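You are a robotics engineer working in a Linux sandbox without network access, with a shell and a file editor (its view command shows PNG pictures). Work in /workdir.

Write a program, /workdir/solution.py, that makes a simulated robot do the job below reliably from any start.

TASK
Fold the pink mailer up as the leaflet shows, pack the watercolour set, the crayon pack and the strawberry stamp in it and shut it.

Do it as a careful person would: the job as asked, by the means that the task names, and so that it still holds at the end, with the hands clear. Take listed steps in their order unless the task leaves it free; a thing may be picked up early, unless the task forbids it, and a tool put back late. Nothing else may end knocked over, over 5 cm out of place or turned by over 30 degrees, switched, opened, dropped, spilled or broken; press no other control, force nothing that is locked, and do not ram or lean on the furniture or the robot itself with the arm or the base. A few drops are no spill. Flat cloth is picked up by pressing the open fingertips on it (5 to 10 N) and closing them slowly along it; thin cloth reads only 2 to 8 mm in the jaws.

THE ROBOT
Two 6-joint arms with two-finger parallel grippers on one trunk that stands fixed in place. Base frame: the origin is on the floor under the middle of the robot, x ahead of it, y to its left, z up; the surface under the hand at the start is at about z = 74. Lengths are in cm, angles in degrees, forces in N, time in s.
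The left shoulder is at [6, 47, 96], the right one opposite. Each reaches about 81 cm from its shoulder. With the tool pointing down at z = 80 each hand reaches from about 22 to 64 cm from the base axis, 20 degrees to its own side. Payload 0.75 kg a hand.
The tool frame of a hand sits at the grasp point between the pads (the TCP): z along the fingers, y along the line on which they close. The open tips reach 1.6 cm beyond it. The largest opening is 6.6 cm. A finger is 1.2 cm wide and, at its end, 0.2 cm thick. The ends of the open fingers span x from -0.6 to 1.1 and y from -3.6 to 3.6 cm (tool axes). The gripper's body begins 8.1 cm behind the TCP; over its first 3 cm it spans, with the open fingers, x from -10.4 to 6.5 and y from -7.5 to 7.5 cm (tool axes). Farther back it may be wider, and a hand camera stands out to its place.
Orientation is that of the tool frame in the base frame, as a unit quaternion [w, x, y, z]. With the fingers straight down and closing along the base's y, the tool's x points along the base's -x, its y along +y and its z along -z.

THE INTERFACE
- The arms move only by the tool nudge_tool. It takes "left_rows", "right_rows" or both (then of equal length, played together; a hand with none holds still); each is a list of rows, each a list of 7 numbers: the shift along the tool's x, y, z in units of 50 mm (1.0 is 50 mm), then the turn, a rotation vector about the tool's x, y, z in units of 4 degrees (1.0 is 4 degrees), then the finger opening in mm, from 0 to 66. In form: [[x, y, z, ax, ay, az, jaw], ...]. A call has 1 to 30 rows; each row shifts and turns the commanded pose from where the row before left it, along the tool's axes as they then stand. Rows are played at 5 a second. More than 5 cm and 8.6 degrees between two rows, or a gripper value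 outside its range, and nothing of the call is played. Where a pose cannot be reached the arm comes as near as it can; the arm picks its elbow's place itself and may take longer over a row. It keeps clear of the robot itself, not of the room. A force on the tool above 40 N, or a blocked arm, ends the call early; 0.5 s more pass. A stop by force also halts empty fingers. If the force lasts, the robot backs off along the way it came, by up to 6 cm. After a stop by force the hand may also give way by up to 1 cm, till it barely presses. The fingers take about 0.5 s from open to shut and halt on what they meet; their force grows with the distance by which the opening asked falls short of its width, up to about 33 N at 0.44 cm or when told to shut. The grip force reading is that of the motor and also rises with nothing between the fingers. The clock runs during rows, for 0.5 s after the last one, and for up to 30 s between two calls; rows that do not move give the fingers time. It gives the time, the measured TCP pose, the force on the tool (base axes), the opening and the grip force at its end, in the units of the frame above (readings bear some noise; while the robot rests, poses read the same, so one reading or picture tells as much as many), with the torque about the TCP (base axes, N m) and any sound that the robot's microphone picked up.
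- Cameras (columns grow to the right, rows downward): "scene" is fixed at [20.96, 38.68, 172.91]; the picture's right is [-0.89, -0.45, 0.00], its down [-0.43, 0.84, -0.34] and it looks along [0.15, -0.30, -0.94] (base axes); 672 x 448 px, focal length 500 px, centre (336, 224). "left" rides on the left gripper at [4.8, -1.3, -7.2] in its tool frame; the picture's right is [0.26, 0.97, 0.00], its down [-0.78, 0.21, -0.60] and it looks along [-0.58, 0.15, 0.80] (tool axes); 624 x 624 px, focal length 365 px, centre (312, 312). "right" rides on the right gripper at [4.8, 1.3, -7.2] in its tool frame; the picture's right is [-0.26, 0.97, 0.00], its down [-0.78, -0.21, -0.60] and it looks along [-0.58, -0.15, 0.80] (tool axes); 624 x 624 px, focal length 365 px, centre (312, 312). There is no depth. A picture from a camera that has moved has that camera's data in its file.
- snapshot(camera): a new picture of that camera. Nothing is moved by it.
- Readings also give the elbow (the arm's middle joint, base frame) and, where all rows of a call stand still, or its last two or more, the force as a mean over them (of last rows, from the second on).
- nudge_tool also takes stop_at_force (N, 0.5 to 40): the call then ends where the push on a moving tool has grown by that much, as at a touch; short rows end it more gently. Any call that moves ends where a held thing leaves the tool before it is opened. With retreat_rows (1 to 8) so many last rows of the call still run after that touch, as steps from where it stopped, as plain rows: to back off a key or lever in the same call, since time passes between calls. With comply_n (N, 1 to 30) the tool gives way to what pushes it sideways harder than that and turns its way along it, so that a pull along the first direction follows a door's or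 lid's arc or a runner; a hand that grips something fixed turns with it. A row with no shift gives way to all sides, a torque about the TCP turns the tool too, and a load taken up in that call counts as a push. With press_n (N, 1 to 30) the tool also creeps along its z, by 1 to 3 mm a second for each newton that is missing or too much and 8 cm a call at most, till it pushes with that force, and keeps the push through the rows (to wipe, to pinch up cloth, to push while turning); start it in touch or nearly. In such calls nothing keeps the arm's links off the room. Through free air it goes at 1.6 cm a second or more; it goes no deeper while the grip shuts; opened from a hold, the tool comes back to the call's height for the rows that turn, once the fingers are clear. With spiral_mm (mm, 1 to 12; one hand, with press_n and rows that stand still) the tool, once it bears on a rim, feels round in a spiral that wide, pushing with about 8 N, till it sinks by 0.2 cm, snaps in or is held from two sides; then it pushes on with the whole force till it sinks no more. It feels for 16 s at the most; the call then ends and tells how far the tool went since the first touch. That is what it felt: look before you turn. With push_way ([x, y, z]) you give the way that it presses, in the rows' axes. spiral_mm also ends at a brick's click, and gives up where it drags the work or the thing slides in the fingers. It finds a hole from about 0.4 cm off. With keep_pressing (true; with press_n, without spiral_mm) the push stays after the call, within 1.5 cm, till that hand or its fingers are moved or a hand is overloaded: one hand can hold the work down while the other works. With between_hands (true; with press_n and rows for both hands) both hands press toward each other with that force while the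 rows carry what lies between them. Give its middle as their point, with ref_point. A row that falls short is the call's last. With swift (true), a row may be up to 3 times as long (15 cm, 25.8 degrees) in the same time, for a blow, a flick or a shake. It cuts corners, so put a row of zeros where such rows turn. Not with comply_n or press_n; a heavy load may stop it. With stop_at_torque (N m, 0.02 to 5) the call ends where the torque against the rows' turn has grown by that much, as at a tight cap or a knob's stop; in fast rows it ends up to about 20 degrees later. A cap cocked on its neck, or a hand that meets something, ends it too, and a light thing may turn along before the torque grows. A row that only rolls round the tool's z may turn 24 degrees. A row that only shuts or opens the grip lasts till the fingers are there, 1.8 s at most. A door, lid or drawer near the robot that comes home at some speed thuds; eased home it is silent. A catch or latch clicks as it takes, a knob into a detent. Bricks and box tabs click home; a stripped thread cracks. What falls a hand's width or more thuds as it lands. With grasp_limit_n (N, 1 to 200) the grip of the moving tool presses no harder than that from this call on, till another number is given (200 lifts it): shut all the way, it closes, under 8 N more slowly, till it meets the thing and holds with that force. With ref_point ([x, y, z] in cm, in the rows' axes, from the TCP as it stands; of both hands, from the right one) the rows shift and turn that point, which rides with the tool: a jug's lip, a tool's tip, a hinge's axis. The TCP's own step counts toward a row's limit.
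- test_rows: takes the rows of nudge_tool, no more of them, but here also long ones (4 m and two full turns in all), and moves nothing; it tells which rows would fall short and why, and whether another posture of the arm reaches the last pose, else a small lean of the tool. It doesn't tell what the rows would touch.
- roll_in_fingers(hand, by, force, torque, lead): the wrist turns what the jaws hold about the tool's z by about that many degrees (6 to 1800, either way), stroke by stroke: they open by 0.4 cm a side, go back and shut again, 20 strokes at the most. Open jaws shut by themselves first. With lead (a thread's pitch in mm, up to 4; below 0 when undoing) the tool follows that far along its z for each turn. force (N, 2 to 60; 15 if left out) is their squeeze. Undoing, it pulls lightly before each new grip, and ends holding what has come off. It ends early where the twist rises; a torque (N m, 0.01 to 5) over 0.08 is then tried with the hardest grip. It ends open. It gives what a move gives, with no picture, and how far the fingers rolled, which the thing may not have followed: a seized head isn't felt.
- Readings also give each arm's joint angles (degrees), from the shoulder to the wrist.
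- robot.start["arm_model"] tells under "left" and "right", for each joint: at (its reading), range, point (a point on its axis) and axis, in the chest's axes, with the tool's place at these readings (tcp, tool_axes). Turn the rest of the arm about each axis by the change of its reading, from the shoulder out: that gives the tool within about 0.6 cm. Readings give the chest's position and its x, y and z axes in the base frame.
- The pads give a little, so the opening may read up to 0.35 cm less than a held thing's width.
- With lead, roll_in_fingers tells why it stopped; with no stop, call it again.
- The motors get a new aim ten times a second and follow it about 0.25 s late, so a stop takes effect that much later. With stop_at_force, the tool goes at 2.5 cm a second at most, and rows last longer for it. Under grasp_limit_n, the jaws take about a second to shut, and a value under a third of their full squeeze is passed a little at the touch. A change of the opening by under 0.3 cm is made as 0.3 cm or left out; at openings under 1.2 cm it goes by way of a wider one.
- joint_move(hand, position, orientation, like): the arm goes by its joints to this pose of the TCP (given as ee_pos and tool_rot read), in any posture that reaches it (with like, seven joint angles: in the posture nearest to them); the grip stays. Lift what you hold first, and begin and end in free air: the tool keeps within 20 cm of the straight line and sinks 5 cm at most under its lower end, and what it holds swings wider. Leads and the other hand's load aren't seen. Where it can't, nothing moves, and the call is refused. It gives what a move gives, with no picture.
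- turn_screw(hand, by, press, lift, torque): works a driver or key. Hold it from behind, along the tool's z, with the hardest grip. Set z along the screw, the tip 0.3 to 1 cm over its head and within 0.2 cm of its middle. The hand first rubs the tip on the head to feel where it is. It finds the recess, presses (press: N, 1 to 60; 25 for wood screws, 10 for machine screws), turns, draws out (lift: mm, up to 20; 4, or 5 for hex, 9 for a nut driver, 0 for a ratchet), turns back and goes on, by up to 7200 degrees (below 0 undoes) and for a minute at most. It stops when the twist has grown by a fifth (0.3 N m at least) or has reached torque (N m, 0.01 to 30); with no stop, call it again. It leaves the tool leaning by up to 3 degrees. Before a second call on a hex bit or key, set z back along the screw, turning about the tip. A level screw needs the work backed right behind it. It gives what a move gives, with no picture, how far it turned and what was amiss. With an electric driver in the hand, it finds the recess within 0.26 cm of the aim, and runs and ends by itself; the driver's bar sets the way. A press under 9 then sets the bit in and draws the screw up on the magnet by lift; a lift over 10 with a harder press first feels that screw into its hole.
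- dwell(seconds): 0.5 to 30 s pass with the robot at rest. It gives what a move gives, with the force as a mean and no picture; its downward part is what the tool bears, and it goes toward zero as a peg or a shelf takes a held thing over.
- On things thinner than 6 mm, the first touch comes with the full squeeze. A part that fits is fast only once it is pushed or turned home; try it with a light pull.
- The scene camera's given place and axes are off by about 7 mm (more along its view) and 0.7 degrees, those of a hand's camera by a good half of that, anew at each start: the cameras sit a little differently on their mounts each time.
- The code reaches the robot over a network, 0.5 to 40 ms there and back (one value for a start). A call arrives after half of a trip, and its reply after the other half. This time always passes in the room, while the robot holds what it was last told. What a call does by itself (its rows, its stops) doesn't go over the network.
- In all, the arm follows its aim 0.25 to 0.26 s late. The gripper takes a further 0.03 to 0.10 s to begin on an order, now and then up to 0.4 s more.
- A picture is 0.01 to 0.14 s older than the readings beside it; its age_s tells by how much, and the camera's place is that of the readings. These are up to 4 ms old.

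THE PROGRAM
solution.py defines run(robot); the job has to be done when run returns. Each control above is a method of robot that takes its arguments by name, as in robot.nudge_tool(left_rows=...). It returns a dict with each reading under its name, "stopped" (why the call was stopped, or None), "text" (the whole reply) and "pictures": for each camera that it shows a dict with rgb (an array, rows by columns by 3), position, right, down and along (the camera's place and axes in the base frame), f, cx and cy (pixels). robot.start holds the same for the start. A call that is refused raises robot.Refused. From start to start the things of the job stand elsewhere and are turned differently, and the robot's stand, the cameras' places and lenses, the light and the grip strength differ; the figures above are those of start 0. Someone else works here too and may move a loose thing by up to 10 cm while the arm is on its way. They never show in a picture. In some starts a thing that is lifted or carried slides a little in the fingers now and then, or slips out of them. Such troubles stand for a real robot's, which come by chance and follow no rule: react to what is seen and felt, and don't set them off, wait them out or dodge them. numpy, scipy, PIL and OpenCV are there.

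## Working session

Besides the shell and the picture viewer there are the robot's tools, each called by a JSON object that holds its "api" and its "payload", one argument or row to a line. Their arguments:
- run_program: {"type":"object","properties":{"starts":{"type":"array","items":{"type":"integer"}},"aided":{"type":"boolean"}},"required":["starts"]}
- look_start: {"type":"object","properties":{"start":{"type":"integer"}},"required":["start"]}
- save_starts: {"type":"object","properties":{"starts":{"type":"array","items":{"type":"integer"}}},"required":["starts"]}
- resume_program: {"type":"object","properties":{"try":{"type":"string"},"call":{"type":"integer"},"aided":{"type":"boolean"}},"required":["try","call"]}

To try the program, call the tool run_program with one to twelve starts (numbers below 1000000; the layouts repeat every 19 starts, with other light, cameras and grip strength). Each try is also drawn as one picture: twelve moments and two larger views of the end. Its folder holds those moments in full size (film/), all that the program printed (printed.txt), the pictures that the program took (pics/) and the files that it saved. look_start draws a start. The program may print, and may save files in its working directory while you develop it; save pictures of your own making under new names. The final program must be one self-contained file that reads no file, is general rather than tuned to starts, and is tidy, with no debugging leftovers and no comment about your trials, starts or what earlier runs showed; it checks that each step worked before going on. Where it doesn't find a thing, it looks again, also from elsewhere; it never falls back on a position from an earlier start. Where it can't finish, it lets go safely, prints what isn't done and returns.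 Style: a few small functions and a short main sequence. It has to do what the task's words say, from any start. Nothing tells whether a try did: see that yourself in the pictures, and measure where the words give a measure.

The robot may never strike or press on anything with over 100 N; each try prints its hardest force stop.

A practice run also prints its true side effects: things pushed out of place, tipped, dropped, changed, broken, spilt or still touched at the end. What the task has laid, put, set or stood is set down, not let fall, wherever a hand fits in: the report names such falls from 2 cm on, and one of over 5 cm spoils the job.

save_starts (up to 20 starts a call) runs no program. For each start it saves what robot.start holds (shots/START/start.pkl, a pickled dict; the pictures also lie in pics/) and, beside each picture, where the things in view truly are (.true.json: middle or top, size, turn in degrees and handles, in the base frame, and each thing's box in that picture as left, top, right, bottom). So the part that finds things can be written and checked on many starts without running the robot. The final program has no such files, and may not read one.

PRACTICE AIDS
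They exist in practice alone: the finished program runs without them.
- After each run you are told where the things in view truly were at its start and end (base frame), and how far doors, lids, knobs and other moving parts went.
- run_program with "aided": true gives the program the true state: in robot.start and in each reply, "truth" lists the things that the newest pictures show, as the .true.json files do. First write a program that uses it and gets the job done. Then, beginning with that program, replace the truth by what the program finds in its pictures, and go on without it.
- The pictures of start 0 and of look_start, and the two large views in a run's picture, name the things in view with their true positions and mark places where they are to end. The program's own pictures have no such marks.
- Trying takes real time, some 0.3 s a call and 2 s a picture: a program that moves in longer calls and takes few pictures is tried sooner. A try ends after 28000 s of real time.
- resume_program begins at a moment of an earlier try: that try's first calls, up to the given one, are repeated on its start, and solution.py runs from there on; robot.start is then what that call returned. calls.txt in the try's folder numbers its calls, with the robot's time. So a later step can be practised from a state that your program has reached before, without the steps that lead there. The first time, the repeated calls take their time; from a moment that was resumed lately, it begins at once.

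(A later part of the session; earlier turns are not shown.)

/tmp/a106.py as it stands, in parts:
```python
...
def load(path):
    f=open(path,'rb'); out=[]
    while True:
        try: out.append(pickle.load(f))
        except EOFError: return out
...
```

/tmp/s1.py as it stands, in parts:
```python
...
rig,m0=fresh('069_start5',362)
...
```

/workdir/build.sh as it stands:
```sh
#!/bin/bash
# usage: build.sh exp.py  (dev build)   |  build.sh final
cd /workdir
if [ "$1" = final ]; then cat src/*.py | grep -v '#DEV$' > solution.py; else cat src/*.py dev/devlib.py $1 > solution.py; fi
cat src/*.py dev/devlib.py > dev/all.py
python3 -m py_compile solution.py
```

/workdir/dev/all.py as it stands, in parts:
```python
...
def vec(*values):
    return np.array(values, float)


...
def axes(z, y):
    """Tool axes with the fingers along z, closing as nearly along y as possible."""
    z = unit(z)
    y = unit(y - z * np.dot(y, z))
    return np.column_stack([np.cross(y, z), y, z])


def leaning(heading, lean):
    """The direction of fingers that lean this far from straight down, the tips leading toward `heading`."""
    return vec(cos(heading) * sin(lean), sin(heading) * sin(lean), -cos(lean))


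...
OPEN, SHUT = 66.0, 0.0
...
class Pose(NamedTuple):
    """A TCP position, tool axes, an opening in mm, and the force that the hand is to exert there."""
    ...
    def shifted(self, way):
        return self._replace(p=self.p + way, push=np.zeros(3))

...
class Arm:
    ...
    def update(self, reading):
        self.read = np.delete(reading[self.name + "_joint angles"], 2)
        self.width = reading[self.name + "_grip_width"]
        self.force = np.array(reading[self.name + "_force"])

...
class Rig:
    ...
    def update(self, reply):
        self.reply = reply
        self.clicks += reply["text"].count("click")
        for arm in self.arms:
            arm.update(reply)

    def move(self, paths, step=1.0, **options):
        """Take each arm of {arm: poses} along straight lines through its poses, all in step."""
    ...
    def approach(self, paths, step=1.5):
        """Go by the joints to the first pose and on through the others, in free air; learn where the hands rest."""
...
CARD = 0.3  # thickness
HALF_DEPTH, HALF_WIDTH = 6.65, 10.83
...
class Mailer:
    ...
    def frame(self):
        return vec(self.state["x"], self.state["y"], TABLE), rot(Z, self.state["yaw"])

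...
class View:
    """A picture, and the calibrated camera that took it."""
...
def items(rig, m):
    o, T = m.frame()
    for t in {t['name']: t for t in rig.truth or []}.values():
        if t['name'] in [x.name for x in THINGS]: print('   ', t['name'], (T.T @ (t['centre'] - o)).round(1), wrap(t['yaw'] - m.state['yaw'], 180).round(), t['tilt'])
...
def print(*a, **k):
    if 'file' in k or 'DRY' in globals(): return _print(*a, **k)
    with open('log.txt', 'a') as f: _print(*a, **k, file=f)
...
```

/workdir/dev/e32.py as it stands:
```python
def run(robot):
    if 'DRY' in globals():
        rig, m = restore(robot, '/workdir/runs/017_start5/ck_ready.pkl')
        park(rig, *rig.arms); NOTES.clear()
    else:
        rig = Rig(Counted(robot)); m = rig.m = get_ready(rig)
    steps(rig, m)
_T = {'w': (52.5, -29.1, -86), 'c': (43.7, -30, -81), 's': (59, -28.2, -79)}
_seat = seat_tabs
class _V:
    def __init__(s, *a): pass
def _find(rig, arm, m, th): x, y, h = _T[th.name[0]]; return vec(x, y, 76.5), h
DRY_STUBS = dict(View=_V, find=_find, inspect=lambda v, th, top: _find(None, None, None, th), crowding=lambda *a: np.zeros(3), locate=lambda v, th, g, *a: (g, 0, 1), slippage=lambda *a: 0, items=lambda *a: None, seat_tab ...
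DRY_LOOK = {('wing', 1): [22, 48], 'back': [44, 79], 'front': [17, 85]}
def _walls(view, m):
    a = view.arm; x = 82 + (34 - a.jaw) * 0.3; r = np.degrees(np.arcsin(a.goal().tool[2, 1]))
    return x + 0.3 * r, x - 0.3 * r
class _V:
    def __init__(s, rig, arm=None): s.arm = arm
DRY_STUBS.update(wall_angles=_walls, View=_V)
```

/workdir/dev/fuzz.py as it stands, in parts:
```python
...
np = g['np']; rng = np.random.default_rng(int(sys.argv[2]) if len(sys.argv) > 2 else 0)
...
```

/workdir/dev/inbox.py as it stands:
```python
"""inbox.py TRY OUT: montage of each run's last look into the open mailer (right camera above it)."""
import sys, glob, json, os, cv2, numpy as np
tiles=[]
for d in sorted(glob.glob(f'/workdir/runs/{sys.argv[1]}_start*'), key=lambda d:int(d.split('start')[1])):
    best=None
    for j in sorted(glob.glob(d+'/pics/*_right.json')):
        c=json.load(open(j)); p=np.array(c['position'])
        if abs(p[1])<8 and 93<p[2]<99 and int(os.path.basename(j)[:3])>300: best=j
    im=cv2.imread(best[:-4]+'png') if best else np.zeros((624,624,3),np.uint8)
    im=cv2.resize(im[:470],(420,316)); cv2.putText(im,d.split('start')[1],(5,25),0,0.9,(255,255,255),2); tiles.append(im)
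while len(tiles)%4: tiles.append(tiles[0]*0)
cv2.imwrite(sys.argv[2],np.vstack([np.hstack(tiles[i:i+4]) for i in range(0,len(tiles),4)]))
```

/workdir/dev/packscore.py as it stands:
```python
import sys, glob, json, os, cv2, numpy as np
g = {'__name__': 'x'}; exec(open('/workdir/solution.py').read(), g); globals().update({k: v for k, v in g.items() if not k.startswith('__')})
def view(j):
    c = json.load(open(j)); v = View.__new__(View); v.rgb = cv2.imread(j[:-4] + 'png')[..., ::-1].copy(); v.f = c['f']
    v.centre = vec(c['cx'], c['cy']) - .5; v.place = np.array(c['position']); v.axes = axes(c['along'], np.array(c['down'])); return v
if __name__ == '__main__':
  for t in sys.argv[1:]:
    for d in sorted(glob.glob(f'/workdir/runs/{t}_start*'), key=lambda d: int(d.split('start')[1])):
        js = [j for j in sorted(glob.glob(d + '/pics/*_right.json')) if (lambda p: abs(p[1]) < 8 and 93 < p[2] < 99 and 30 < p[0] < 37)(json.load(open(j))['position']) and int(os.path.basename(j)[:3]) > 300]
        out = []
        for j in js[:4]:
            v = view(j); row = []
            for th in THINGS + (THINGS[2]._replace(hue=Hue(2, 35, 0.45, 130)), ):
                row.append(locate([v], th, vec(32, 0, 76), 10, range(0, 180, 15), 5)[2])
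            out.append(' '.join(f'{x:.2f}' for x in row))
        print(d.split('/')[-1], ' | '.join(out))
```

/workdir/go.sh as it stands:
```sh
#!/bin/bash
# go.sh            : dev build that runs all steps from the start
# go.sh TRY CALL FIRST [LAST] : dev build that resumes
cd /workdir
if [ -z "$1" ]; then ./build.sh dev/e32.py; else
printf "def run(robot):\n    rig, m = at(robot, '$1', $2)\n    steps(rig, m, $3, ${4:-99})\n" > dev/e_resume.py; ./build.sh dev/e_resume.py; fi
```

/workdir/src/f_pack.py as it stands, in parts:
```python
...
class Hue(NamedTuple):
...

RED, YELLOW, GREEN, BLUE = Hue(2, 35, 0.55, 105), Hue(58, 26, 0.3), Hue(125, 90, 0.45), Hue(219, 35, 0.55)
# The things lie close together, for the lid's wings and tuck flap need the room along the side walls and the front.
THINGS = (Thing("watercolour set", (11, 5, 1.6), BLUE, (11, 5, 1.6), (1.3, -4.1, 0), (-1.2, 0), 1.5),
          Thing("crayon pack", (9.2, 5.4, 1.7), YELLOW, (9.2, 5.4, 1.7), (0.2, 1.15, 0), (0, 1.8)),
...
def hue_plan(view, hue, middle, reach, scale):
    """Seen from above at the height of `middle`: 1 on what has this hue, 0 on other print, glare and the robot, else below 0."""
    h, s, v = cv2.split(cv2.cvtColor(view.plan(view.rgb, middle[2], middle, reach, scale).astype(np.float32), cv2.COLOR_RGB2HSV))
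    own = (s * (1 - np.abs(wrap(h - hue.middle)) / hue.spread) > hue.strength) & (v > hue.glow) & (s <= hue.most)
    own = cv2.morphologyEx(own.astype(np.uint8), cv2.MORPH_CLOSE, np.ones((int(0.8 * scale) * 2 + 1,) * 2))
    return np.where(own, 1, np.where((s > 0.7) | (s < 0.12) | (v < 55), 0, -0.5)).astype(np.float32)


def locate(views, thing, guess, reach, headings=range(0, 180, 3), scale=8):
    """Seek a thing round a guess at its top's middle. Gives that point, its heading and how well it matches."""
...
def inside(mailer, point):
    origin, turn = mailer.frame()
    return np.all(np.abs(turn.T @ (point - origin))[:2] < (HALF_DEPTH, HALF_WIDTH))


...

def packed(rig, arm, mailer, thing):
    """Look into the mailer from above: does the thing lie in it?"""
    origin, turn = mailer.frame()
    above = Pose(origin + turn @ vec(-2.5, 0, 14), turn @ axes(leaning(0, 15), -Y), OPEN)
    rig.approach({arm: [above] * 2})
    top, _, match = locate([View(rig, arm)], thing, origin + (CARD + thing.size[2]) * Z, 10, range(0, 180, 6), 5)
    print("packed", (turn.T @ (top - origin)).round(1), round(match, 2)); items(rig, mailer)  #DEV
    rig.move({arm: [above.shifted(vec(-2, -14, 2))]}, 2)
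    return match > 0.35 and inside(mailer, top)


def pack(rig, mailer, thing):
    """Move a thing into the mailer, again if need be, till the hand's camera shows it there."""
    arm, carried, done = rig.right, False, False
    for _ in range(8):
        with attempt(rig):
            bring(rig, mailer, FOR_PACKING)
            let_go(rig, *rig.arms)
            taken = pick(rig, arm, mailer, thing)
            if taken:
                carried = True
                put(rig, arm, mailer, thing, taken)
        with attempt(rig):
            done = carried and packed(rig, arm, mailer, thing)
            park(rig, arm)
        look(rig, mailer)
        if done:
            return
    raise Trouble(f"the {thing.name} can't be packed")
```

```bash
cd /workdir && grep -n "^packed\|Starting over" runs/112_start71/log.txt; python3 - <<'EOF'
p='src/f_pack.py'; s=open(p).read()
def rep(a,b,n=1):
    global s
    assert s.count(a)==n, (a, s.count(a))
    s=s.replace(a,b)
rep("""Hue(125, 90, 0.45), Hue(219, 35, 0.55)
""","""Hue(125, 90, 0.45), Hue(219, 35, 0.55)
WOOD = Hue(36, 36, 0.05, 135, 0.5)
""")
rep("[:2] < (HALF_DEPTH, HALF_WIDTH))","[:2] < vec(HALF_DEPTH, HALF_WIDTH) + 1)")
i,j=s.index("def packed("),s.index("def pack(")
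s=s[:i]+'''def locate_stamp(view, guess, reach, scale=5):
    """Seek red with wood all round it, for card in the shade is as red as the berry. Gives the place and the match."""
    radius = np.hypot(*np.mgrid[-3 * scale:3 * scale + 1, -3 * scale:3 * scale + 1]) / scale
    shares = [cv2.filter2D(np.float32(hue_plan(view, hue, guess, reach, scale) > 0.5), -1, part / part.sum())
              for hue, part in ((RED, radius < 1), (WOOD, abs(radius - 1.9) < 0.4))]
    _, match, _, (column, row) = cv2.minMaxLoc(np.minimum(*shares))
    return guess + vec(row / scale - reach, column / scale - reach, 0), match


def packed(rig, arm, mailer, thing):
    """Look into the mailer from above, from several places if need be: does the thing lie in it?"""
    origin, turn = mailer.frame()
    middle = origin + (CARD + thing.size[2]) * Z
    for place in ((-2.5, 0, 14), (-2.5, -5, 16), (-2, 0, 11)):
        above = Pose(origin + turn @ place, turn @ axes(leaning(0, 15), -Y), OPEN)
        rig.approach({arm: [above] * 2})
        view = View(rig, arm)
        top, *_, match = (locate_stamp(view, middle, 13) if thing.hue == RED
                          else locate([view], thing, middle, 10, range(0, 180, 6), 5))
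        print("packed", (turn.T @ (top - origin)).round(1), round(match, 2)); items(rig, mailer)  #DEV
        found = match > 0.4 and inside(mailer, top)
        if found:
            break
    rig.move({arm: [above.shifted(vec(-2, -14, 2))]}, 2)
    return found


'''+s[j:]
open(p,'w').write(s)
EOF
./build.sh final
cat > dev/packscore4.py <<'EOF'
exec(open('/workdir/dev/packscore.py').read().split("if __name__")[0])
def one(d):
    js = [j for j in sorted(glob.glob(d + '/pics/*_right.json')) if (lambda p: abs(p[1]) < 8 and 93 < p[2] < 99 and 30 < p[0] < 37)(json.load(open(j))['position']) and int(os.path.basename(j)[:3]) > 300]
    if len(js) < 3: return None
    if '216' in d: js = js[:3]
    return d.split('/')[-1], [locate_stamp(view(j), vec(32, 0, 76.1), 13)[1] for j in js[-3:]]
ds = [d for t in sys.argv[1:] for d in sorted(glob.glob(f'/workdir/runs/{t}_start*'))]
R = [r for r in map(one, ds) if r]
S = np.array([r[1] for r in R]); np.set_printoptions(precision=2, suppress=True)
print(len(R), 'neg', np.sort(S[:, :2].max(1))[-7:], 'pos', np.sort(S[:, 2])[:5], [r for r in R if max(r[1][:2]) > .3])
EOF
python3 dev/packscore4.py 125 122 117 116 113 112 114 109; ./go.sh; python3 dev/fuzz.py 8 | tail; grep -n "DRY_STUBS" -A8 dev/e32.py | head -30
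```

```text
72:packed [-0.7 -4.3  1.9] 0.73
84:packed [-0.5  0.9  2. ] 0.87
96:packed [-2.2 12.   2.1] 0.89
106:Starting over: the strawberry stamp isn't in view
109:packed [-1.1  5.7  2.1] 0.81
82 neg [0.2  0.21 0.22 0.22 0.23 0.28 0.87] pos [0.84 0.85 0.85 0.85 0.85] [('112_start71', [0.15573769807815552, 0.8695652484893799, 0.8770491480827332])]
13:DRY_STUBS = dict(View=_V, find=_find, inspect=lambda v, th, top: _find(None, None, None, th), crowding=lambda *a: np.zeros(3), locate=lambda v, th, g, *a: (g, 0, 1), slippage=lambda *a: 0, items=lambda *a: None, seat_tabs=lambda rig, *a: (_seat(rig, *a), setattr(rig, 'clicks', rig.clicks + 2)))
14-DRY_LOOK = {('wing', 1): [22, 48], 'back': [44, 79], 'front': [17, 85]}
15-def _walls(view, m):
16-    a = view.arm; x = 82 + (34 - a.jaw) * 0.3; r = np.degrees(np.arcsin(a.goal().tool[2, 1]))
17-    return x + 0.3 * r, x - 0.3 * r
18-class _V:
19-    def __init__(s, rig, arm=None): s.arm = arm
20:DRY_STUBS.update(wall_angles=_walls, View=_V)Traceback (most recent call last):
  File "/workdir/dev/fuzz.py", line 46, in <module>
    try: g['steps'](rig, m)
         ~~~~~~~~~~^^^^^^^^
  File "solution.py", line 1691, in steps
    try: f(rig, m, *args)
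         ~^^^^^^^^^^^^^^^
  File "solution.py", line 1399, in pack
    done = carried and packed(rig, arm, mailer, thing)
                       ~~~~~~^^^^^^^^^^^^^^^^^^^^^^^^^
  File "solution.py", line 1377, in packed
    top, *_, match = (locate_stamp(view, middle, 13) if thing.hue == RED
                      ~~~~~~~~~~~~^^^^^^^^^^^^^^^^^^
  File "solution.py", line 1363, in locate_stamp
    shares = [cv2.filter2D(np.float32(hue_plan(view, hue, guess, reach, scale) > 0.5), -1, part / part.sum())
                                      ~~~~~~~~^^^^^^^^^^^^^^^^^^^^^^^^^^^^^^^^
  File "solution.py", line 1174, in hue_plan
    h, s, v = cv2.split(cv2.cvtColor(view.plan(view.rgb, middle[2], middle, reach, scale).astype(np.float32), cv2.COLOR_RGB2HSV))
                                     ^^^^^^^^^
AttributeError: '_V' object has no attribute 'plan'
```

```bash
cd /workdir && cat >> dev/e32.py <<'EOF'

import itertools
_cyc = itertools.cycle([0, 0, 1])
DRY_STUBS.update(locate_stamp=lambda v, g, r: (g, next(_cyc)))
EOF
./go.sh; python3 dev/fuzz.py 12 | tail; python3 dev/inbox.py 125 /tmp/m.png; sed -n 1,116p src/e_fold.py
```

```text
# ---------------------------------------------------------------- holding and moving the mailer

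CLEAR_OF_LID = -1.5  # u at which an upright hand's camera misses the lid
FRICTION = 0.55  # of card on the table
TOLERANCE = (1.3, 1.3, 4.5)  # of the mailer's place


def take_hold(rig, arm, free, contact, step):
    """Bring a hand through poses in free air and on into touch, unless it's there already."""
    if np.linalg.norm(contact[-1].p - arm.goal().p) > 1.5:
        back_off(rig, arm)
        rig.approach({arm: free})
        rig.move({arm: contact}, step)


def hold(rig, arm, mailer, spot, lean=45, jaw=20):
    """Press the mailer on the table at (u, v), the hand leaning out to its own side."""
    pose = mailer.touch((*spot, CARD), leaning(-90 * arm.side, lean), X * arm.side, jaw, 0, -10 * Z)
    take_hold(rig, arm, [*way_out(arm, pose)[::-1], pose.shifted(Z)], [pose.shifted(0), pose], 0.5)


def hold_bottom(rig, arm, mailer):
    hold(rig, arm, mailer, (-0.6, -4.5 + 2 * arm.side), 32, 52)


def hold_ears(rig, mailer):
    """Lay the left hand's fingers across the two left ears and draw these together, which raises front and back wall."""
    def across(height, jaw=OPEN, load=0, u=0.35):
        return mailer.touch((u, 8.6 - load / 25, height), leaning(-93, 72), X, jaw, 0, -load * Z)

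    arm, draw = rig.left, [across(6.9), across(6.35, OPEN, 5), across(6.1, 54, 6, 0.2)]
    take_hold(rig, arm, [across(13).backed(5), across(8.2)], draw, 0.3)
    set_walls(rig, mailer, 86, 2.5)  # the creases keep part of this, and the next draw takes less force
    rig.move({arm: [arm.goal().shifted(2.2 * Z), across(7.6), *draw]}, 0.3)


def set_walls(rig, mailer, angle, tolerance):
    """Bring front and back wall to this angle by the held ears: the hand's roll levels them, its opening moves both."""
    arm = rig.left
    for tries in range(8):
        front, back = wall_angles(View(rig, arm), mailer)
        if max(abs(front - angle), abs(back - angle)) < tolerance + tries / 7:
            return
        pose, wider = arm.goal(), np.clip(front + back - 2 * angle, -12, 12)
        wider = np.sign(wider) * max(abs(wider), 3.2) * (abs(wider) > tolerance)
        rolled = pose._replace(tool=pose.tool @ rot(Z, np.clip((back - front) * 24 / pose.jaw, -10, 10)))
        rolled = pose if arm.joints(rolled.p, rolled.tool @ rot(Z, 1)) is None else rolled
        drawn = rolled._replace(p=pose.p + 0.035 * wider * Z, jaw=np.clip(pose.jaw + wider, 13, OPEN))
        if abs(rolled.tool[2, 1]) > sin(30) or drawn.p[2] < TABLE + 5.6:
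            break
        rig.move({arm: [rolled, drawn, drawn]})
    raise Trouble("front and back wall can't be stood upright")


def bear_down(rig, arm, mailer, load=10):
    """Lay the fingers across a side wall and press on it."""
    def across(height, push=0):
        return mailer.touch((-3, 8.5 * arm.side, height), leaning(-90 * arm.side, 60), X * arm.side, 20, 0, -push * Z)

    take_hold(rig, arm, [across(10).backed(8), across(7.5)], [across(6.3), across(6, load), across(6, load)], 0.7)


def astride(arm, mailer, height, jaw, load=0):
    """The pose with the fingers on both sides of a wall: the right hand's on the right wall, the left's on the front wall."""
    spot, across = ((CLEAR_OF_LID, -10.45), -Y) if arm.side < 0 else ((-7, 4.5), X)
    return mailer.touch((*spot, height), -Z, across, jaw, 0, -load * Z)


def grip_wall(rig, arm, mailer):
    """Take a wall in the hand and hold the mailer down by it."""
    above, around = astride(arm, mailer, 10, 40), astride(arm, mailer, 4.5, 40)
    take_hold(rig, arm, [above.shifted(vec(-4, -6, 4) if arm.side < 0 else 4 * Y + 4 * Z), above],
              [around, *[around._replace(jaw=SHUT)] * 3, astride(arm, mailer, 4.5, SHUT, 10 if arm.side < 0 else 3)], 1)


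def carry(rig, mailer, goal):
    """Slide the mailer to (x, y, yaw) by its right wall or, where that is unfinished or out of reach, by its front wall."""
    by_right = "front" not in mailer.loose and rig.right.joints(*astride(rig.right, mailer, 11, 40)[:2]) is not None
    arm = rig.right if by_right else rig.left
    let_go(rig, rig.other(arm))
    grip_wall(rig, arm, mailer)
    rig.move({arm: [astride(arm, mailer, 4.5, SHUT, 3)]})
    mailer.state.update(zip(PLACE, goal))
    rig.move({arm: [astride(arm, mailer, 4.5, SHUT, load) for load in (3, 10 if by_right else 3)]})
    if not by_right:
        let_go(rig, arm)


def slide(rig, mailer, goal, load=7):
    """Slide the mailer to (x, y, yaw) with both hands' fingertips, each on the first spot that it can follow."""
    def dragging(arm, spot):
        frames = (mailer.but(dict(zip(PLACE, place))).frame() for place in places)
        points = np.array([origin + turn @ vec(spot[0], spot[1] * arm.side, CARD - TABLE) for origin, turn in frames])
        headings = np.degrees(np.arctan2(points[:, 1] - 47 * arm.side, points[:, 0] - 30))
        return [Mailer(0, 0, 0).touch(point, leaning(heading, 42), level(heading + 90), 12, 0,
                                      load * (FRICTION * way / max(np.linalg.norm(way), 0.1) - Z))
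                for point, heading, way in zip(points, headings, np.gradient(points, axis=0))]

    spots = [(1, 15)] if mailer.state["back"] > 15 else [(9, 14), (2, 16), (12, 7), (21, 7), (-3, 22)]
    start = vec(*(mailer.state[name] for name in PLACE))
    pace = (1.5, 0.6 if goal[1] > start[1] + 2 else 1.5, 1.5)  # to the left first, away from the board
    places = start + (goal - start) * np.linspace(0, 1, 7)[:, None] ** pace
    paths = {arm: max((dragging(arm, spot) for spot in spots), key=lambda path: all(map(arm.at_ease, path)))
             for arm in rig.arms}
    back_off(rig, *rig.arms)
    rig.approach({arm: [*way_out(arm, path[0])[::-1], path[0].shifted(Z)] for arm, path in paths.items()})
    rig.move({arm: [path[0].shifted(0), path[0]._replace(push=-load * Z)] for arm, path in paths.items()}, 0.5)
    rig.move(paths)
    where(rig, mailer, "slid")  #DEV
    mailer.state.update(zip(PLACE, goal))
    let_go(rig, *rig.arms)


def bring(rig, mailer, goal):
```

View /tmp/m.png

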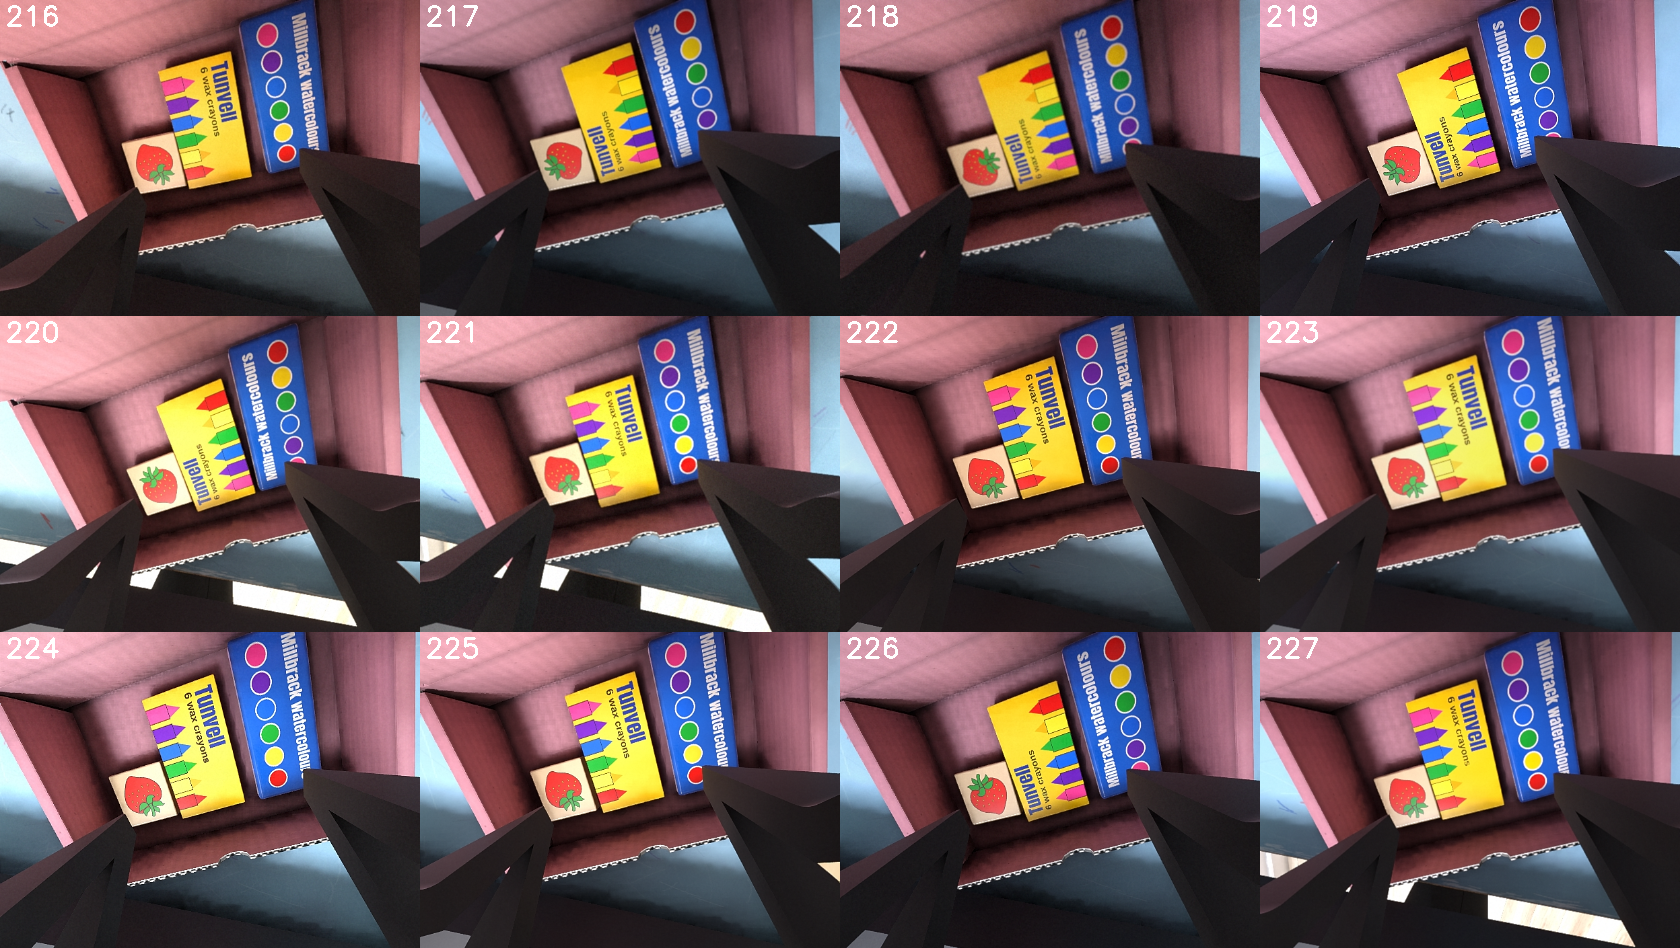

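```bash
cd /workdir && ./build.sh final && cp solution.py backup_final_v4.py && grep -c DEV solution.py
```

```text
0
```

{"api": "run_program", "payload": {
  "starts": [216,228,229,230,231,232,233,234,235,236,237,238]
}}

```text
start 216: the program ran to its end; ended at 1300 s after 507 calls; force stops 0; side effects: none; picture: runs/126_start216/film.png
truly, at the start (base frame, cm): pink mailer middle [30.4, 13.6, 74.1], turned -61.0 degrees; watercolour set middle [40.6, -24.7, 75.7], turned -81.0 degrees; pink mailer inside top [30.7, 13.7, 74.3], turned -61.0 degrees; crayon pack middle [31.9, -26.4, 75.7], turned -76.0 degrees; strawberry stamp middle [49.2, -23.1, 75.8], turned -74.0 degrees; pink mailer back wall middle [39.1, 18.5, 74.1], turned to -0.0 degrees (shut 90.0, open 0.0); pink mailer right back ear middle [45.6, 6.6, 74.1], turned to 0.0 degrees (shut 90.0, open 0.0); pink mailer right outer wall middle [37.3, 1.1, 74.1], turned to 0.0 degrees (shut 90.0, open 0.0); pink mailer lid middle [47.8, 23.3, 74.1], turned to 0.0 degrees (shut 90.0, open 0.0); pink mailer right lid wing middle [53.9, 12.7, 74.1], turned to 0.0 degrees (shut 90.0, open 0.0); pink mailer right wall top middle [39.2, -2.1, 74.1], turned to 0.0 degrees (shut 90.0, open 0.0); pink mailer right inner wall middle [41.0, -5.3, 74.1], turned to 0.0 degrees (shut 90.0, open 0.0); pink mailer front wall middle [21.6, 8.6, 74.1], turned to 0.0 degrees (shut 90.0, open 0.0); pink mailer right front ear middle [28.3, -3.1, 74.1], turned to -0.0 degrees (shut 90.0, open 0.0); pink mailer left back ear middle [32.4, 30.2, 74.1], turned to 0.0 degrees (shut 90.0, open 0.0); pink mailer left outer wall middle [23.4, 26.0, 74.1], turned to 0.0 degrees (shut 90.0, open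 0.0)
truly, at the end (base frame, cm): prize board middle [40.6, -24.7, 74.4], turned -79.0 degrees; pink mailer left wall top middle [37.2, 10.5, 80.9], turned to 94.7 degrees (shut 90.0, open 0.0); pink mailer right wall top middle [39.2, -10.5, 80.9], turned to 94.2 degrees (shut 90.0, open 0.0); pink mailer left outer wall middle [37.1, 10.8, 77.6], turned to 89.6 degrees (shut 90.0, open 0.0); pink mailer right outer wall middle [39.2, -10.8, 77.6], turned to 89.6 degrees (shut 90.0, open 0.0); pink mailer left inner wall middle [37.2, 10.1, 77.5], turned to 84.6 degrees (shut 90.0, open 0.0); pink mailer right inner wall middle [39.2, -10.1, 77.5], turned to 85.2 degrees (shut 90.0, open 0.0); pink mailer left lid wing middle [37.3, 9.5, 78.2], turned to 93.5 degrees (shut 90.0, open 0.0); pink mailer right lid wing middle [39.1, -9.5, 78.2], turned to 93.5 degrees (shut 90.0, open 0.0)
truly, parts that move: pink mailer back wall turns from 90 (shut) to 0 (open) degrees: -0 at the start, -0 to 91.1 on the way, 91.1 at the end; pink mailer right back ear turns from 90 (shut) to 0 (open) degrees: 0 at the start, -5.4 to 140.9 on the way, 89.6 at the end; pink mailer right outer wall turns from 90 (shut) to 0 (open) degrees: 0 at the start, -1.2 to 90.4 on the way, 89.6 at the end; pink mailer lid turns from 90 (shut) to 0 (open) degrees: 0 at the start, -0.5 to 90.9 on the way, 90.9 at the end; pink mailer right lid wing turns from 90 (shut) to 0 (open) degrees: 0 at the start, 0 to 164.5 on the way, 93.5 at the end; pink mailer right wall top turns from 90 (shut) to 0 (open) degrees: 0 at the start, -1.1 to 98.1 on the way, 94.2 at the end; pink mailer right inner wall turns from 90 (shut) to 0 (open) degrees: 0 at the start, 0 to 109.1 on the way, 85.2 at the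 end; pink mailer front wall turns from 90 (shut) to 0 (open) degrees: 0 at the start, 0 to 147.1 on the way, 89.2 at the end
Starting over: a finger has met something at the crayon pack
The mailer is folded, packed and shut.

start 228: the program ran to its end; ended at 1291 s after 498 calls; force stops 2, the hardest at 40 N; side effects: none; picture: runs/126_start228/film.png
truly, at the start (base frame, cm): pink mailer middle [28.8, 18.9, 74.1], turned -97.0 degrees; watercolour set middle [45.3, -25.5, 75.7], turned 64.0 degrees; pink mailer inside top [29.2, 18.8, 74.3], turned -97.0 degrees; crayon pack middle [53.4, -29.1, 75.7], turned 69.0 degrees; strawberry stamp middle [37.3, -21.9, 75.8], turned 71.0 degrees; pink mailer right outer wall middle [27.1, 4.7, 74.1], turned to 0.0 degrees (shut 90.0, open 0.0); pink mailer right inner wall middle [26.2, -2.6, 74.1], turned to 0.0 degrees (shut 90.0, open 0.0); pink mailer right wall top middle [26.6, 1.0, 74.1], turned to 0.0 degrees (shut 90.0, open 0.0); pink mailer right front ear middle [17.3, 6.7, 74.1], turned to -0.0 degrees (shut 90.0, open 0.0); prize board middle [45.3, -25.5, 74.4], turned 66.0 degrees; pink mailer right back ear middle [37.0, 4.3, 74.1], turned to 0.0 degrees (shut 90.0, open 0.0); pink mailer front wall middle [18.9, 20.1, 74.1], turned to 0.0 degrees (shut 90.0, open 0.0); pink mailer back wall middle [38.8, 17.7, 74.1], turned to -0.0 degrees (shut 90.0, open 0.0); pink mailer right lid wing middle [47.2, 4.3, 74.1], turned to 0.0 degrees (shut 90.0, open 0.0); pink mailer lid middle [48.6, 16.4, 74.1], turned to 0.0 degrees (shut 90.0, open 0.0); pink mailer left outer wall middle [30.6, 33.0, 74.1], turned to 0.0 degrees (shut 90.0, open 0.0)
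truly, at the end (base frame, cm): prize board middle [45.1, -25.5, 74.4], turned 66.0 degrees; pink mailer right wall top middle [39.6, -10.5, 80.9], turned to 94.4 degrees (shut 90.0, open 0.0); pink mailer left wall top middle [38.5, 10.5, 80.9], turned to 94.7 degrees (shut 90.0, open 0.0); pink mailer right outer wall middle [39.6, -10.8, 77.6], turned to 89.6 degrees (shut 90.0, open 0.0); pink mailer right inner wall middle [39.6, -10.1, 77.5], turned to 85.0 degrees (shut 90.0, open 0.0); pink mailer right lid wing middle [39.5, -9.4, 78.2], turned to 96.8 degrees (shut 90.0, open 0.0); pink mailer left outer wall middle [38.5, 10.8, 77.6], turned to 89.6 degrees (shut 90.0, open 0.0); pink mailer left lid wing middle [38.5, 9.7, 78.2], turned to 90.7 degrees (shut 90.0, open 0.0); pink mailer left inner wall middle [38.5, 10.1, 77.5], turned to 84.6 degrees (shut 90.0, open 0.0)
truly, parts that move: pink mailer right outer wall turns from 90 (shut) to 0 (open) degrees: 0 at the start, -3.9 to 90.4 on the way, 89.6 at the end; pink mailer right inner wall turns from 90 (shut) to 0 (open) degrees: 0 at the start, 0 to 104.4 on the way, 85 at the end; pink mailer right wall top turns from 90 (shut) to 0 (open) degrees: 0 at the start, -0.9 to 98.2 on the way, 94.4 at the end; pink mailer right front ear turns from 90 (shut) to 0 (open) degrees: -0 at the start, -45.1 to 145.1 on the way, 89.6 at the end; pink mailer right back ear turns from 90 (shut) to 0 (open) degrees: 0 at the start, -4.2 to 142 on the way, 89.6 at the end; pink mailer front wall turns from 90 (shut) to 0 (open) degrees: 0 at the start, 0 to 151.3 on the way, 89.2 at the end; pink mailer back wall turns from 90 (shut) to 0 (open) degrees: -0 at the start, -0.1 to 91.1 on the way, 91.1 at the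 end; pink mailer right lid wing turns from 90 (shut) to 0 (open) degrees: 0 at the start, -2.3 to 167.2 on the way, 96.8 at the end
Starting over: stopped in row 6 (right hand): the force on the tool passed its limit at 40 N (the readings are from after the stop); the commanded pose is now the measured one
Starting over: stopped in row 6 (right hand): the force on the tool passed its limit at 40 N (the readings are from after the stop); the commanded pose is now the measured one
The mailer is folded, packed and shut.

start 229: the program ran to its end; ended at 1290 s after 492 calls; force stops 1, the hardest at 40 N; side effects: none; picture: runs/126_start229/film.png
truly, at the start (base frame, cm): pink mailer middle [37.8, 14.6, 74.1], turned -66.0 degrees; watercolour set middle [57.0, -29.6, 75.7], turned 93.0 degrees; pink mailer inside top [38.2, 14.8, 74.3], turned -66.0 degrees; crayon pack middle [65.7, -28.8, 75.7], turned 98.0 degrees; strawberry stamp middle [48.2, -30.4, 75.8], turned 100.0 degrees; prize board middle [57.0, -29.6, 74.4], turned 95.0 degrees; pink mailer front wall middle [28.6, 10.6, 74.1], turned to 0.0 degrees (shut 90.0, open 0.0); pink mailer right front ear middle [34.1, -1.7, 74.1], turned to -0.0 degrees (shut 90.0, open 0.0); pink mailer right inner wall middle [46.4, -5.3, 74.1], turned to 0.0 degrees (shut 90.0, open 0.0); pink mailer right wall top middle [45.0, -1.9, 74.1], turned to 0.0 degrees (shut 90.0, open 0.0); pink mailer right outer wall middle [43.5, 1.5, 74.1], turned to 0.0 degrees (shut 90.0, open 0.0); pink mailer left front ear middle [23.3, 23.0, 74.1], turned to -0.0 degrees (shut 90.0, open 0.0); pink mailer left outer wall middle [32.1, 27.7, 74.1], turned to 0.0 degrees (shut 90.0, open 0.0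); pink mailer back wall middle [47.0, 18.6, 74.1], turned to -0.0 degrees (shut 90.0, open 0.0); pink mailer right back ear middle [52.3, 6.2, 74.1], turned to 0.0 degrees (shut 90.0, open 0.0); pink mailer left wall top middle [30.6, 31.1, 74.1], turned to 0.0 degrees (shut 90.0, open 0.0)
truly, at the end (base frame, cm): prize board middle [57.0, -29.6, 74.4], turned 95.0 degrees; pink mailer right wall top middle [38.8, -10.5, 80.9], turned to 93.5 degrees (shut 90.0, open 0.0); pink mailer left wall top middle [37.7, 10.5, 80.9], turned to 94.5 degrees (shut 90.0, open 0.0); pink mailer right outer wall middle [38.8, -10.9, 77.6], turned to 89.6 degrees (shut 90.0, open 0.0); pink mailer left outer wall middle [37.7, 10.8, 77.6], turned to 89.6 degrees (shut 90.0, open 0.0); pink mailer right inner wall middle [38.8, -10.2, 77.6], turned to 85.8 degrees (shut 90.0, open 0.0); pink mailer right lid wing middle [38.7, -9.6, 78.2], turned to 93.7 degrees (shut 90.0, open 0.0); pink mailer left inner wall middle [37.7, 10.1, 77.5], turned to 84.9 degrees (shut 90.0, open 0.0); pink mailer left lid wing middle [37.8, 9.5, 78.2], turned to 94.1 degrees (shut 90.0, open 0.0)
truly, parts that move: pink mailer front wall turns from 90 (shut) to 0 (open) degrees: 0 at the start, 0 to 149.9 on the way, 89.2 at the end; pink mailer right front ear turns from 90 (shut) to 0 (open) degrees: -0 at the start, -39.6 to 144.7 on the way, 89.6 at the end; pink mailer right inner wall turns from 90 (shut) to 0 (open) degrees: 0 at the start, 0 to 110 on the way, 85.8 at the end; pink mailer right wall top turns from 90 (shut) to 0 (open) degrees: 0 at the start, -1 to 98.9 on the way, 93.5 at the end; pink mailer right outer wall turns from 90 (shut) to 0 (open) degrees: 0 at the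 start, -2.7 to 90.4 on the way, 89.6 at the end; pink mailer left front ear turns from 90 (shut) to 0 (open) degrees: -0 at the start, -39.6 to 141.5 on the way, 89.6 at the end; pink mailer left outer wall turns from 90 (shut) to 0 (open) degrees: 0 at the start, -0.1 to 90.4 on the way, 89.6 at the end; pink mailer back wall turns from 90 (shut) to 0 (open) degrees: -0 at the start, -0 to 91.1 on the way, 91.1 at the end
Starting over: stopped in row 8 (right hand): the force on the tool passed its limit at 40 N (the readings are from after the stop); the commanded pose is now the measured one
The mailer is folded, packed and shut.

start 230: the program ran to its end; ended at 1239 s after 470 calls; force stops 0; side effects: none; picture: runs/126_start230/film.png
truly, at the start (base frame, cm): pink mailer middle [32.1, 14.5, 74.1], turned -81.0 degrees; watercolour set middle [49.9, -26.8, 75.7], turned -75.0 degrees; pink mailer inside top [32.5, 14.5, 74.3], turned -81.0 degrees; crayon pack middle [41.5, -29.5, 75.7], turned -70.0 degrees; strawberry stamp middle [58.3, -24.2, 75.8], turned -68.0 degrees; pink mailer back wall middle [42.1, 16.0, 74.1], turned to -0.0 degrees (shut 90.0, open 0.0); pink mailer right outer wall middle [34.3, 0.4, 74.1], turned to 0.0 degrees (shut 90.0, open 0.0); pink mailer front wall middle [22.2, 13.0, 74.1], turned to 0.0 degrees (shut 90.0, open 0.0); pink mailer right back ear middle [44.0, 2.6, 74.1], turned to 0.0 degrees (shut 90.0, open 0.0); pink mailer right front ear middle [24.4, -0.4, 74.1], turned to -0.0 degrees (shut 90.0, open 0.0); pink mailer right wall top middle [34.8, -3.3, 74.1], turned to 0.0 degrees (shut 90.0, open 0.0); pink mailer left outer wall middle [30.0, 28.6, 74.1], turned to 0.0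 degrees (shut 90.0, open 0.0); pink mailer right inner wall middle [35.4, -6.9, 74.1], turned to 0.0 degrees (shut 90.0, open 0.0); pink mailer left back ear middle [39.9, 29.3, 74.1], turned to 0.0 degrees (shut 90.0, open 0.0); pink mailer lid middle [51.9, 17.5, 74.1], turned to 0.0 degrees (shut 90.0, open 0.0); pink mailer left front ear middle [20.3, 26.3, 74.1], turned to -0.0 degrees (shut 90.0, open 0.0)
truly, at the end (base frame, cm): prize board middle [49.9, -26.8, 74.4], turned -73.0 degrees; pink mailer right wall top middle [39.3, -10.9, 80.9], turned to 93.5 degrees (shut 90.0, open 0.0); pink mailer left wall top middle [37.9, 10.1, 80.9], turned to 94.6 degrees (shut 90.0, open 0.0); pink mailer right outer wall middle [39.4, -11.2, 77.6], turned to 89.6 degrees (shut 90.0, open 0.0); pink mailer right inner wall middle [39.3, -10.5, 77.6], turned to 85.9 degrees (shut 90.0, open 0.0); pink mailer right lid wing middle [39.3, -9.9, 78.2], turned to 92.8 degrees (shut 90.0, open 0.0); pink mailer left outer wall middle [37.9, 10.5, 77.6], turned to 89.6 degrees (shut 90.0, open 0.0); pink mailer left inner wall middle [37.9, 9.7, 77.5], turned to 84.8 degrees (shut 90.0, open 0.0); pink mailer left lid wing middle [38.0, 9.1, 78.2], turned to 94.6 degrees (shut 90.0, open 0.0)
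truly, parts that move: pink mailer back wall turns from 90 (shut) to 0 (open) degrees: -0 at the start, -0.1 to 91.1 on the way, 91.1 at the end; pink mailer right outer wall turns from 90 (shut) to 0 (open) degrees: 0 at the start, -1.1 to 90.8 on the way, 89.6 at the end; pink mailer front wall turns from 90 (shut) to 0 (open) degrees: 0 at the start, 0 to 148.8 on the way, 89.2 at the end; pink mailer right back ear turns from 90 (shut) to 0 (open) degrees: 0 at the start, -3.1 to 140.9 on the way, 89.6 at the end; pink mailer right front ear turns from 90 (shut) to 0 (open) degrees: -0 at the start, -35 to 143.5 on the way, 89.6 at the end; pink mailer right wall top turns from 90 (shut) to 0 (open) degrees: 0 at the start, -1 to 98.2 on the way, 93.5 at the end; pink mailer left outer wall turns from 90 (shut) to 0 (open) degrees: 0 at the start, -0.6 to 90.4 on the way, 89.6 at the end; pink mailer right inner wall turns from 90 (shut) to 0 (open) degrees: 0 at the start, 0 to 109.7 on the way, 85.9 at the end
The mailer is folded, packed and shut.

start 231: the program ran to its end; ended at 1318 s after 526 calls; force stops 0; side effects: none; picture: runs/126_start231/film.png
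truly, at the start (base frame, cm): pink mailer middle [30.0, 6.0, 74.1], turned -115.0 degrees; watercolour set middle [42.3, -35.2, 75.7], turned 47.0 degrees; pink mailer inside top [30.4, 5.8, 74.3], turned -115.0 degrees; crayon pack middle [48.9, -41.0, 75.7], turned 52.0 degrees; strawberry stamp middle [35.7, -29.4, 75.8], turned 54.0 degrees; pink mailer back wall middle [39.1, 1.8, 74.1], turned to -0.0 degrees (shut 90.0, open 0.0); prize board middle [42.3, -35.2, 74.4], turned 49.0 degrees; pink mailer right back ear middle [33.3, -10.4, 74.1], turned to 0.0 degrees (shut 90.0, open 0.0); pink mailer lid middle [48.1, -2.4, 74.1], turned to 0.0 degrees (shut 90.0, open 0.0); pink mailer left back ear middle [44.7, 14.1, 74.1], turned to 0.0 degrees (shut 90.0, open 0.0); pink mailer right outer wall middle [24.0, -6.9, 74.1], turned to 0.0 degrees (shut 90.0, open 0.0); pink mailer front wall middle [20.9, 10.2, 74.1], turned to 0.0 degrees (shut 90.0, open 0.0); pink mailer left outer wall middle [36.0, 18.9, 74.1], turned to 0.0 degrees (shut 90.0, open 0.0); pink mailer right wall top middle [22.4, -10.3, 74.1], turned to 0.0 degrees (shut 90.0, open 0.0); pink mailer right lid wing middle [43.0, -13.6, 74.1], turned to 0.0 degrees (shut 90.0, open 0.0); pink mailer left lid wing middle [53.4, 8.7, 74.1], turned to 0.0 degrees (shut 90.0, open 0.0)
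truly, at the end (base frame, cm): prize board middle [42.3, -35.2, 74.4], turned 49.0 degrees; pink mailer right wall top middle [39.6, -10.5, 80.9], turned to 93.6 degrees (shut 90.0, open 0.0); pink mailer left wall top middle [38.1, 10.5, 80.9], turned to 94.8 degrees (shut 90.0, open 0.0); pink mailer right outer wall middle [39.7, -10.8, 77.6], turned to 89.6 degrees (shut 90.0, open 0.0); pink mailer right inner wall middle [39.6, -10.1, 77.6], turned to 85.8 degrees (shut 90.0, open 0.0); pink mailer right lid wing middle [39.6, -9.5, 78.2], turned to 94.8 degrees (shut 90.0, open 0.0); pink mailer left outer wall middle [38.1, 10.8, 77.6], turned to 89.6 degrees (shut 90.0, open 0.0); pink mailer left inner wall middle [38.1, 10.1, 77.5], turned to 84.6 degrees (shut 90.0, open 0.0); pink mailer left lid wing middle [38.2, 9.5, 78.2], turned to 93.9 degrees (shut 90.0, open 0.0)
truly, parts that move: pink mailer back wall turns from 90 (shut) to 0 (open) degrees: -0 at the start, -0 to 91.1 on the way, 91.1 at the end; pink mailer right back ear turns from 90 (shut) to 0 (open) degrees: 0 at the start, -5.2 to 138.9 on the way, 89.6 at the end; pink mailer lid turns from 90 (shut) to 0 (open) degrees: 0 at the start, -13.9 to 90.9 on the way, 90.9 at the end; pink mailer left back ear turns from 90 (shut) to 0 (open) degrees: 0 at the start, -5.2 to 141.2 on the way, 89.6 at the end; pink mailer right outer wall turns from 90 (shut) to 0 (open) degrees: 0 at the start, -3.8 to 90.5 on the way, 89.6 at the end; pink mailer front wall turns from 90 (shut) to 0 (open) degrees: 0 at the start, 0 to 150.6 on the way, 89.2 at the end; pink mailer left outer wall turns from 90 (shut) to 0 (open) degrees: 0 at the start, -0.1 to 90.4 on the way, 89.6 at the end; pink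 mailer right wall top turns from 90 (shut) to 0 (open) degrees: 0 at the start, -0.8 to 98.2 on the way, 93.6 at the end
Starting over: the strawberry stamp has slipped out
Starting over: the strawberry stamp has slipped out
The mailer is folded, packed and shut.

start 232: the program ran to its end; ended at 1317 s after 511 calls; force stops 1, the hardest at 40 N; side effects: none; picture: runs/126_start232/film.png
truly, at the start (base frame, cm): pink mailer middle [29.6, 2.8, 74.2], turned -62.0 degrees; watercolour set middle [38.8, -34.2, 75.7], turned -1.0 degrees; pink mailer inside top [29.9, 3.0, 74.3], turned -62.0 degrees; crayon pack middle [39.0, -43.0, 75.8], turned 4.0 degrees; strawberry stamp middle [38.6, -25.4, 75.8], turned 6.0 degrees; pink mailer front wall middle [20.7, -2.0, 74.1], turned to 0.0 degrees (shut 90.0, open 0.0); pink mailer right front ear middle [27.3, -13.8, 74.1], turned to -0.0 degrees (shut 90.0, open 0.0); pink mailer right outer wall middle [36.4, -9.7, 74.2], turned to 0.0 degrees (shut 90.0, open 0.0); pink mailer right wall top middle [38.1, -13.0, 74.2], turned to -0.0 degrees (shut 90.0, open 0.0); prize board middle [38.8, -34.2, 74.5], turned 1.0 degrees; pink mailer back wall middle [38.4, 7.6, 74.2], turned to -0.0 degrees (shut 90.0, open 0.0); pink mailer right back ear middle [44.7, -4.3, 74.2], turned to -0.0 degrees (shut 90.0, open 0.0); pink mailer right inner wall middle [39.9, -16.2, 74.2], turned to -0.0 degrees (shut 90.0, open 0.0); pink mailer left outer wall middle [22.8, 15.4, 74.2], turned to -0.0 degrees (shut 90.0, open 0.0); pink mailer left back ear middle [31.8, 19.4, 74.2], turned to 0.0 degrees (shut 90.0, open 0.0); pink mailer left wall top middle [21.0, 18.6, 74.2], turned to -0.0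 degrees (shut 90.0, open 0.0)
truly, at the end (base frame, cm): prize board middle [38.7, -34.2, 74.4], turned 2.0 degrees; pink mailer right wall top middle [39.1, -10.6, 80.9], turned to 94.1 degrees (shut 90.0, open 0.0); pink mailer left wall top middle [36.9, 10.3, 80.9], turned to 93.9 degrees (shut 90.0, open 0.0); pink mailer right outer wall middle [39.1, -10.9, 77.6], turned to 89.6 degrees (shut 90.0, open 0.0); pink mailer left outer wall middle [36.8, 10.7, 77.6], turned to 89.6 degrees (shut 90.0, open 0.0); pink mailer right inner wall middle [39.1, -10.2, 77.6], turned to 85.3 degrees (shut 90.0, open 0.0); pink mailer right lid wing middle [39.0, -9.6, 78.2], turned to 94.8 degrees (shut 90.0, open 0.0); pink mailer left inner wall middle [36.9, 10.0, 77.6], turned to 85.5 degrees (shut 90.0, open 0.0); pink mailer left lid wing middle [37.0, 9.4, 78.2], turned to 93.5 degrees (shut 90.0, open 0.0)
truly, parts that move: pink mailer front wall turns from 90 (shut) to 0 (open) degrees: 0 at the start, 0 to 150.1 on the way, 89.2 at the end; pink mailer right front ear turns from 90 (shut) to 0 (open) degrees: -0 at the start, -40.5 to 142.3 on the way, 89.6 at the end; pink mailer right outer wall turns from 90 (shut) to 0 (open) degrees: 0 at the start, -1.3 to 90.8 on the way, 89.6 at the end; pink mailer right wall top turns from 90 (shut) to 0 (open) degrees: -0 at the start, -1 to 98.3 on the way, 94.1 at the end; pink mailer back wall turns from 90 (shut) to 0 (open) degrees: -0 at the start, -0 to 91.1 on the way, 91.1 at the end; pink mailer right back ear turns from 90 (shut) to 0 (open) degrees: -0 at the start, -3.6 to 142.2 on the way, 89.6 at the end; pink mailer right inner wall turns from 90 (shut) to 0 (open) degrees: -0 at the start,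 -0 to 105.4 on the way, 85.3 at the end; pink mailer left outer wall turns from 90 (shut) to 0 (open) degrees: -0 at the start, -0.1 to 90.4 on the way, 89.6 at the end
Starting over: stopped in row 7 (left hand): the force on the tool passed its limit at 40 N (the readings are from after the stop); the commanded pose is now the measured one
Starting over: the crayon pack was missed
The mailer is folded, packed and shut.

start 233: the program ran to its end; ended at 1248 s after 475 calls; force stops 0; side effects: none; picture: runs/126_start233/film.png
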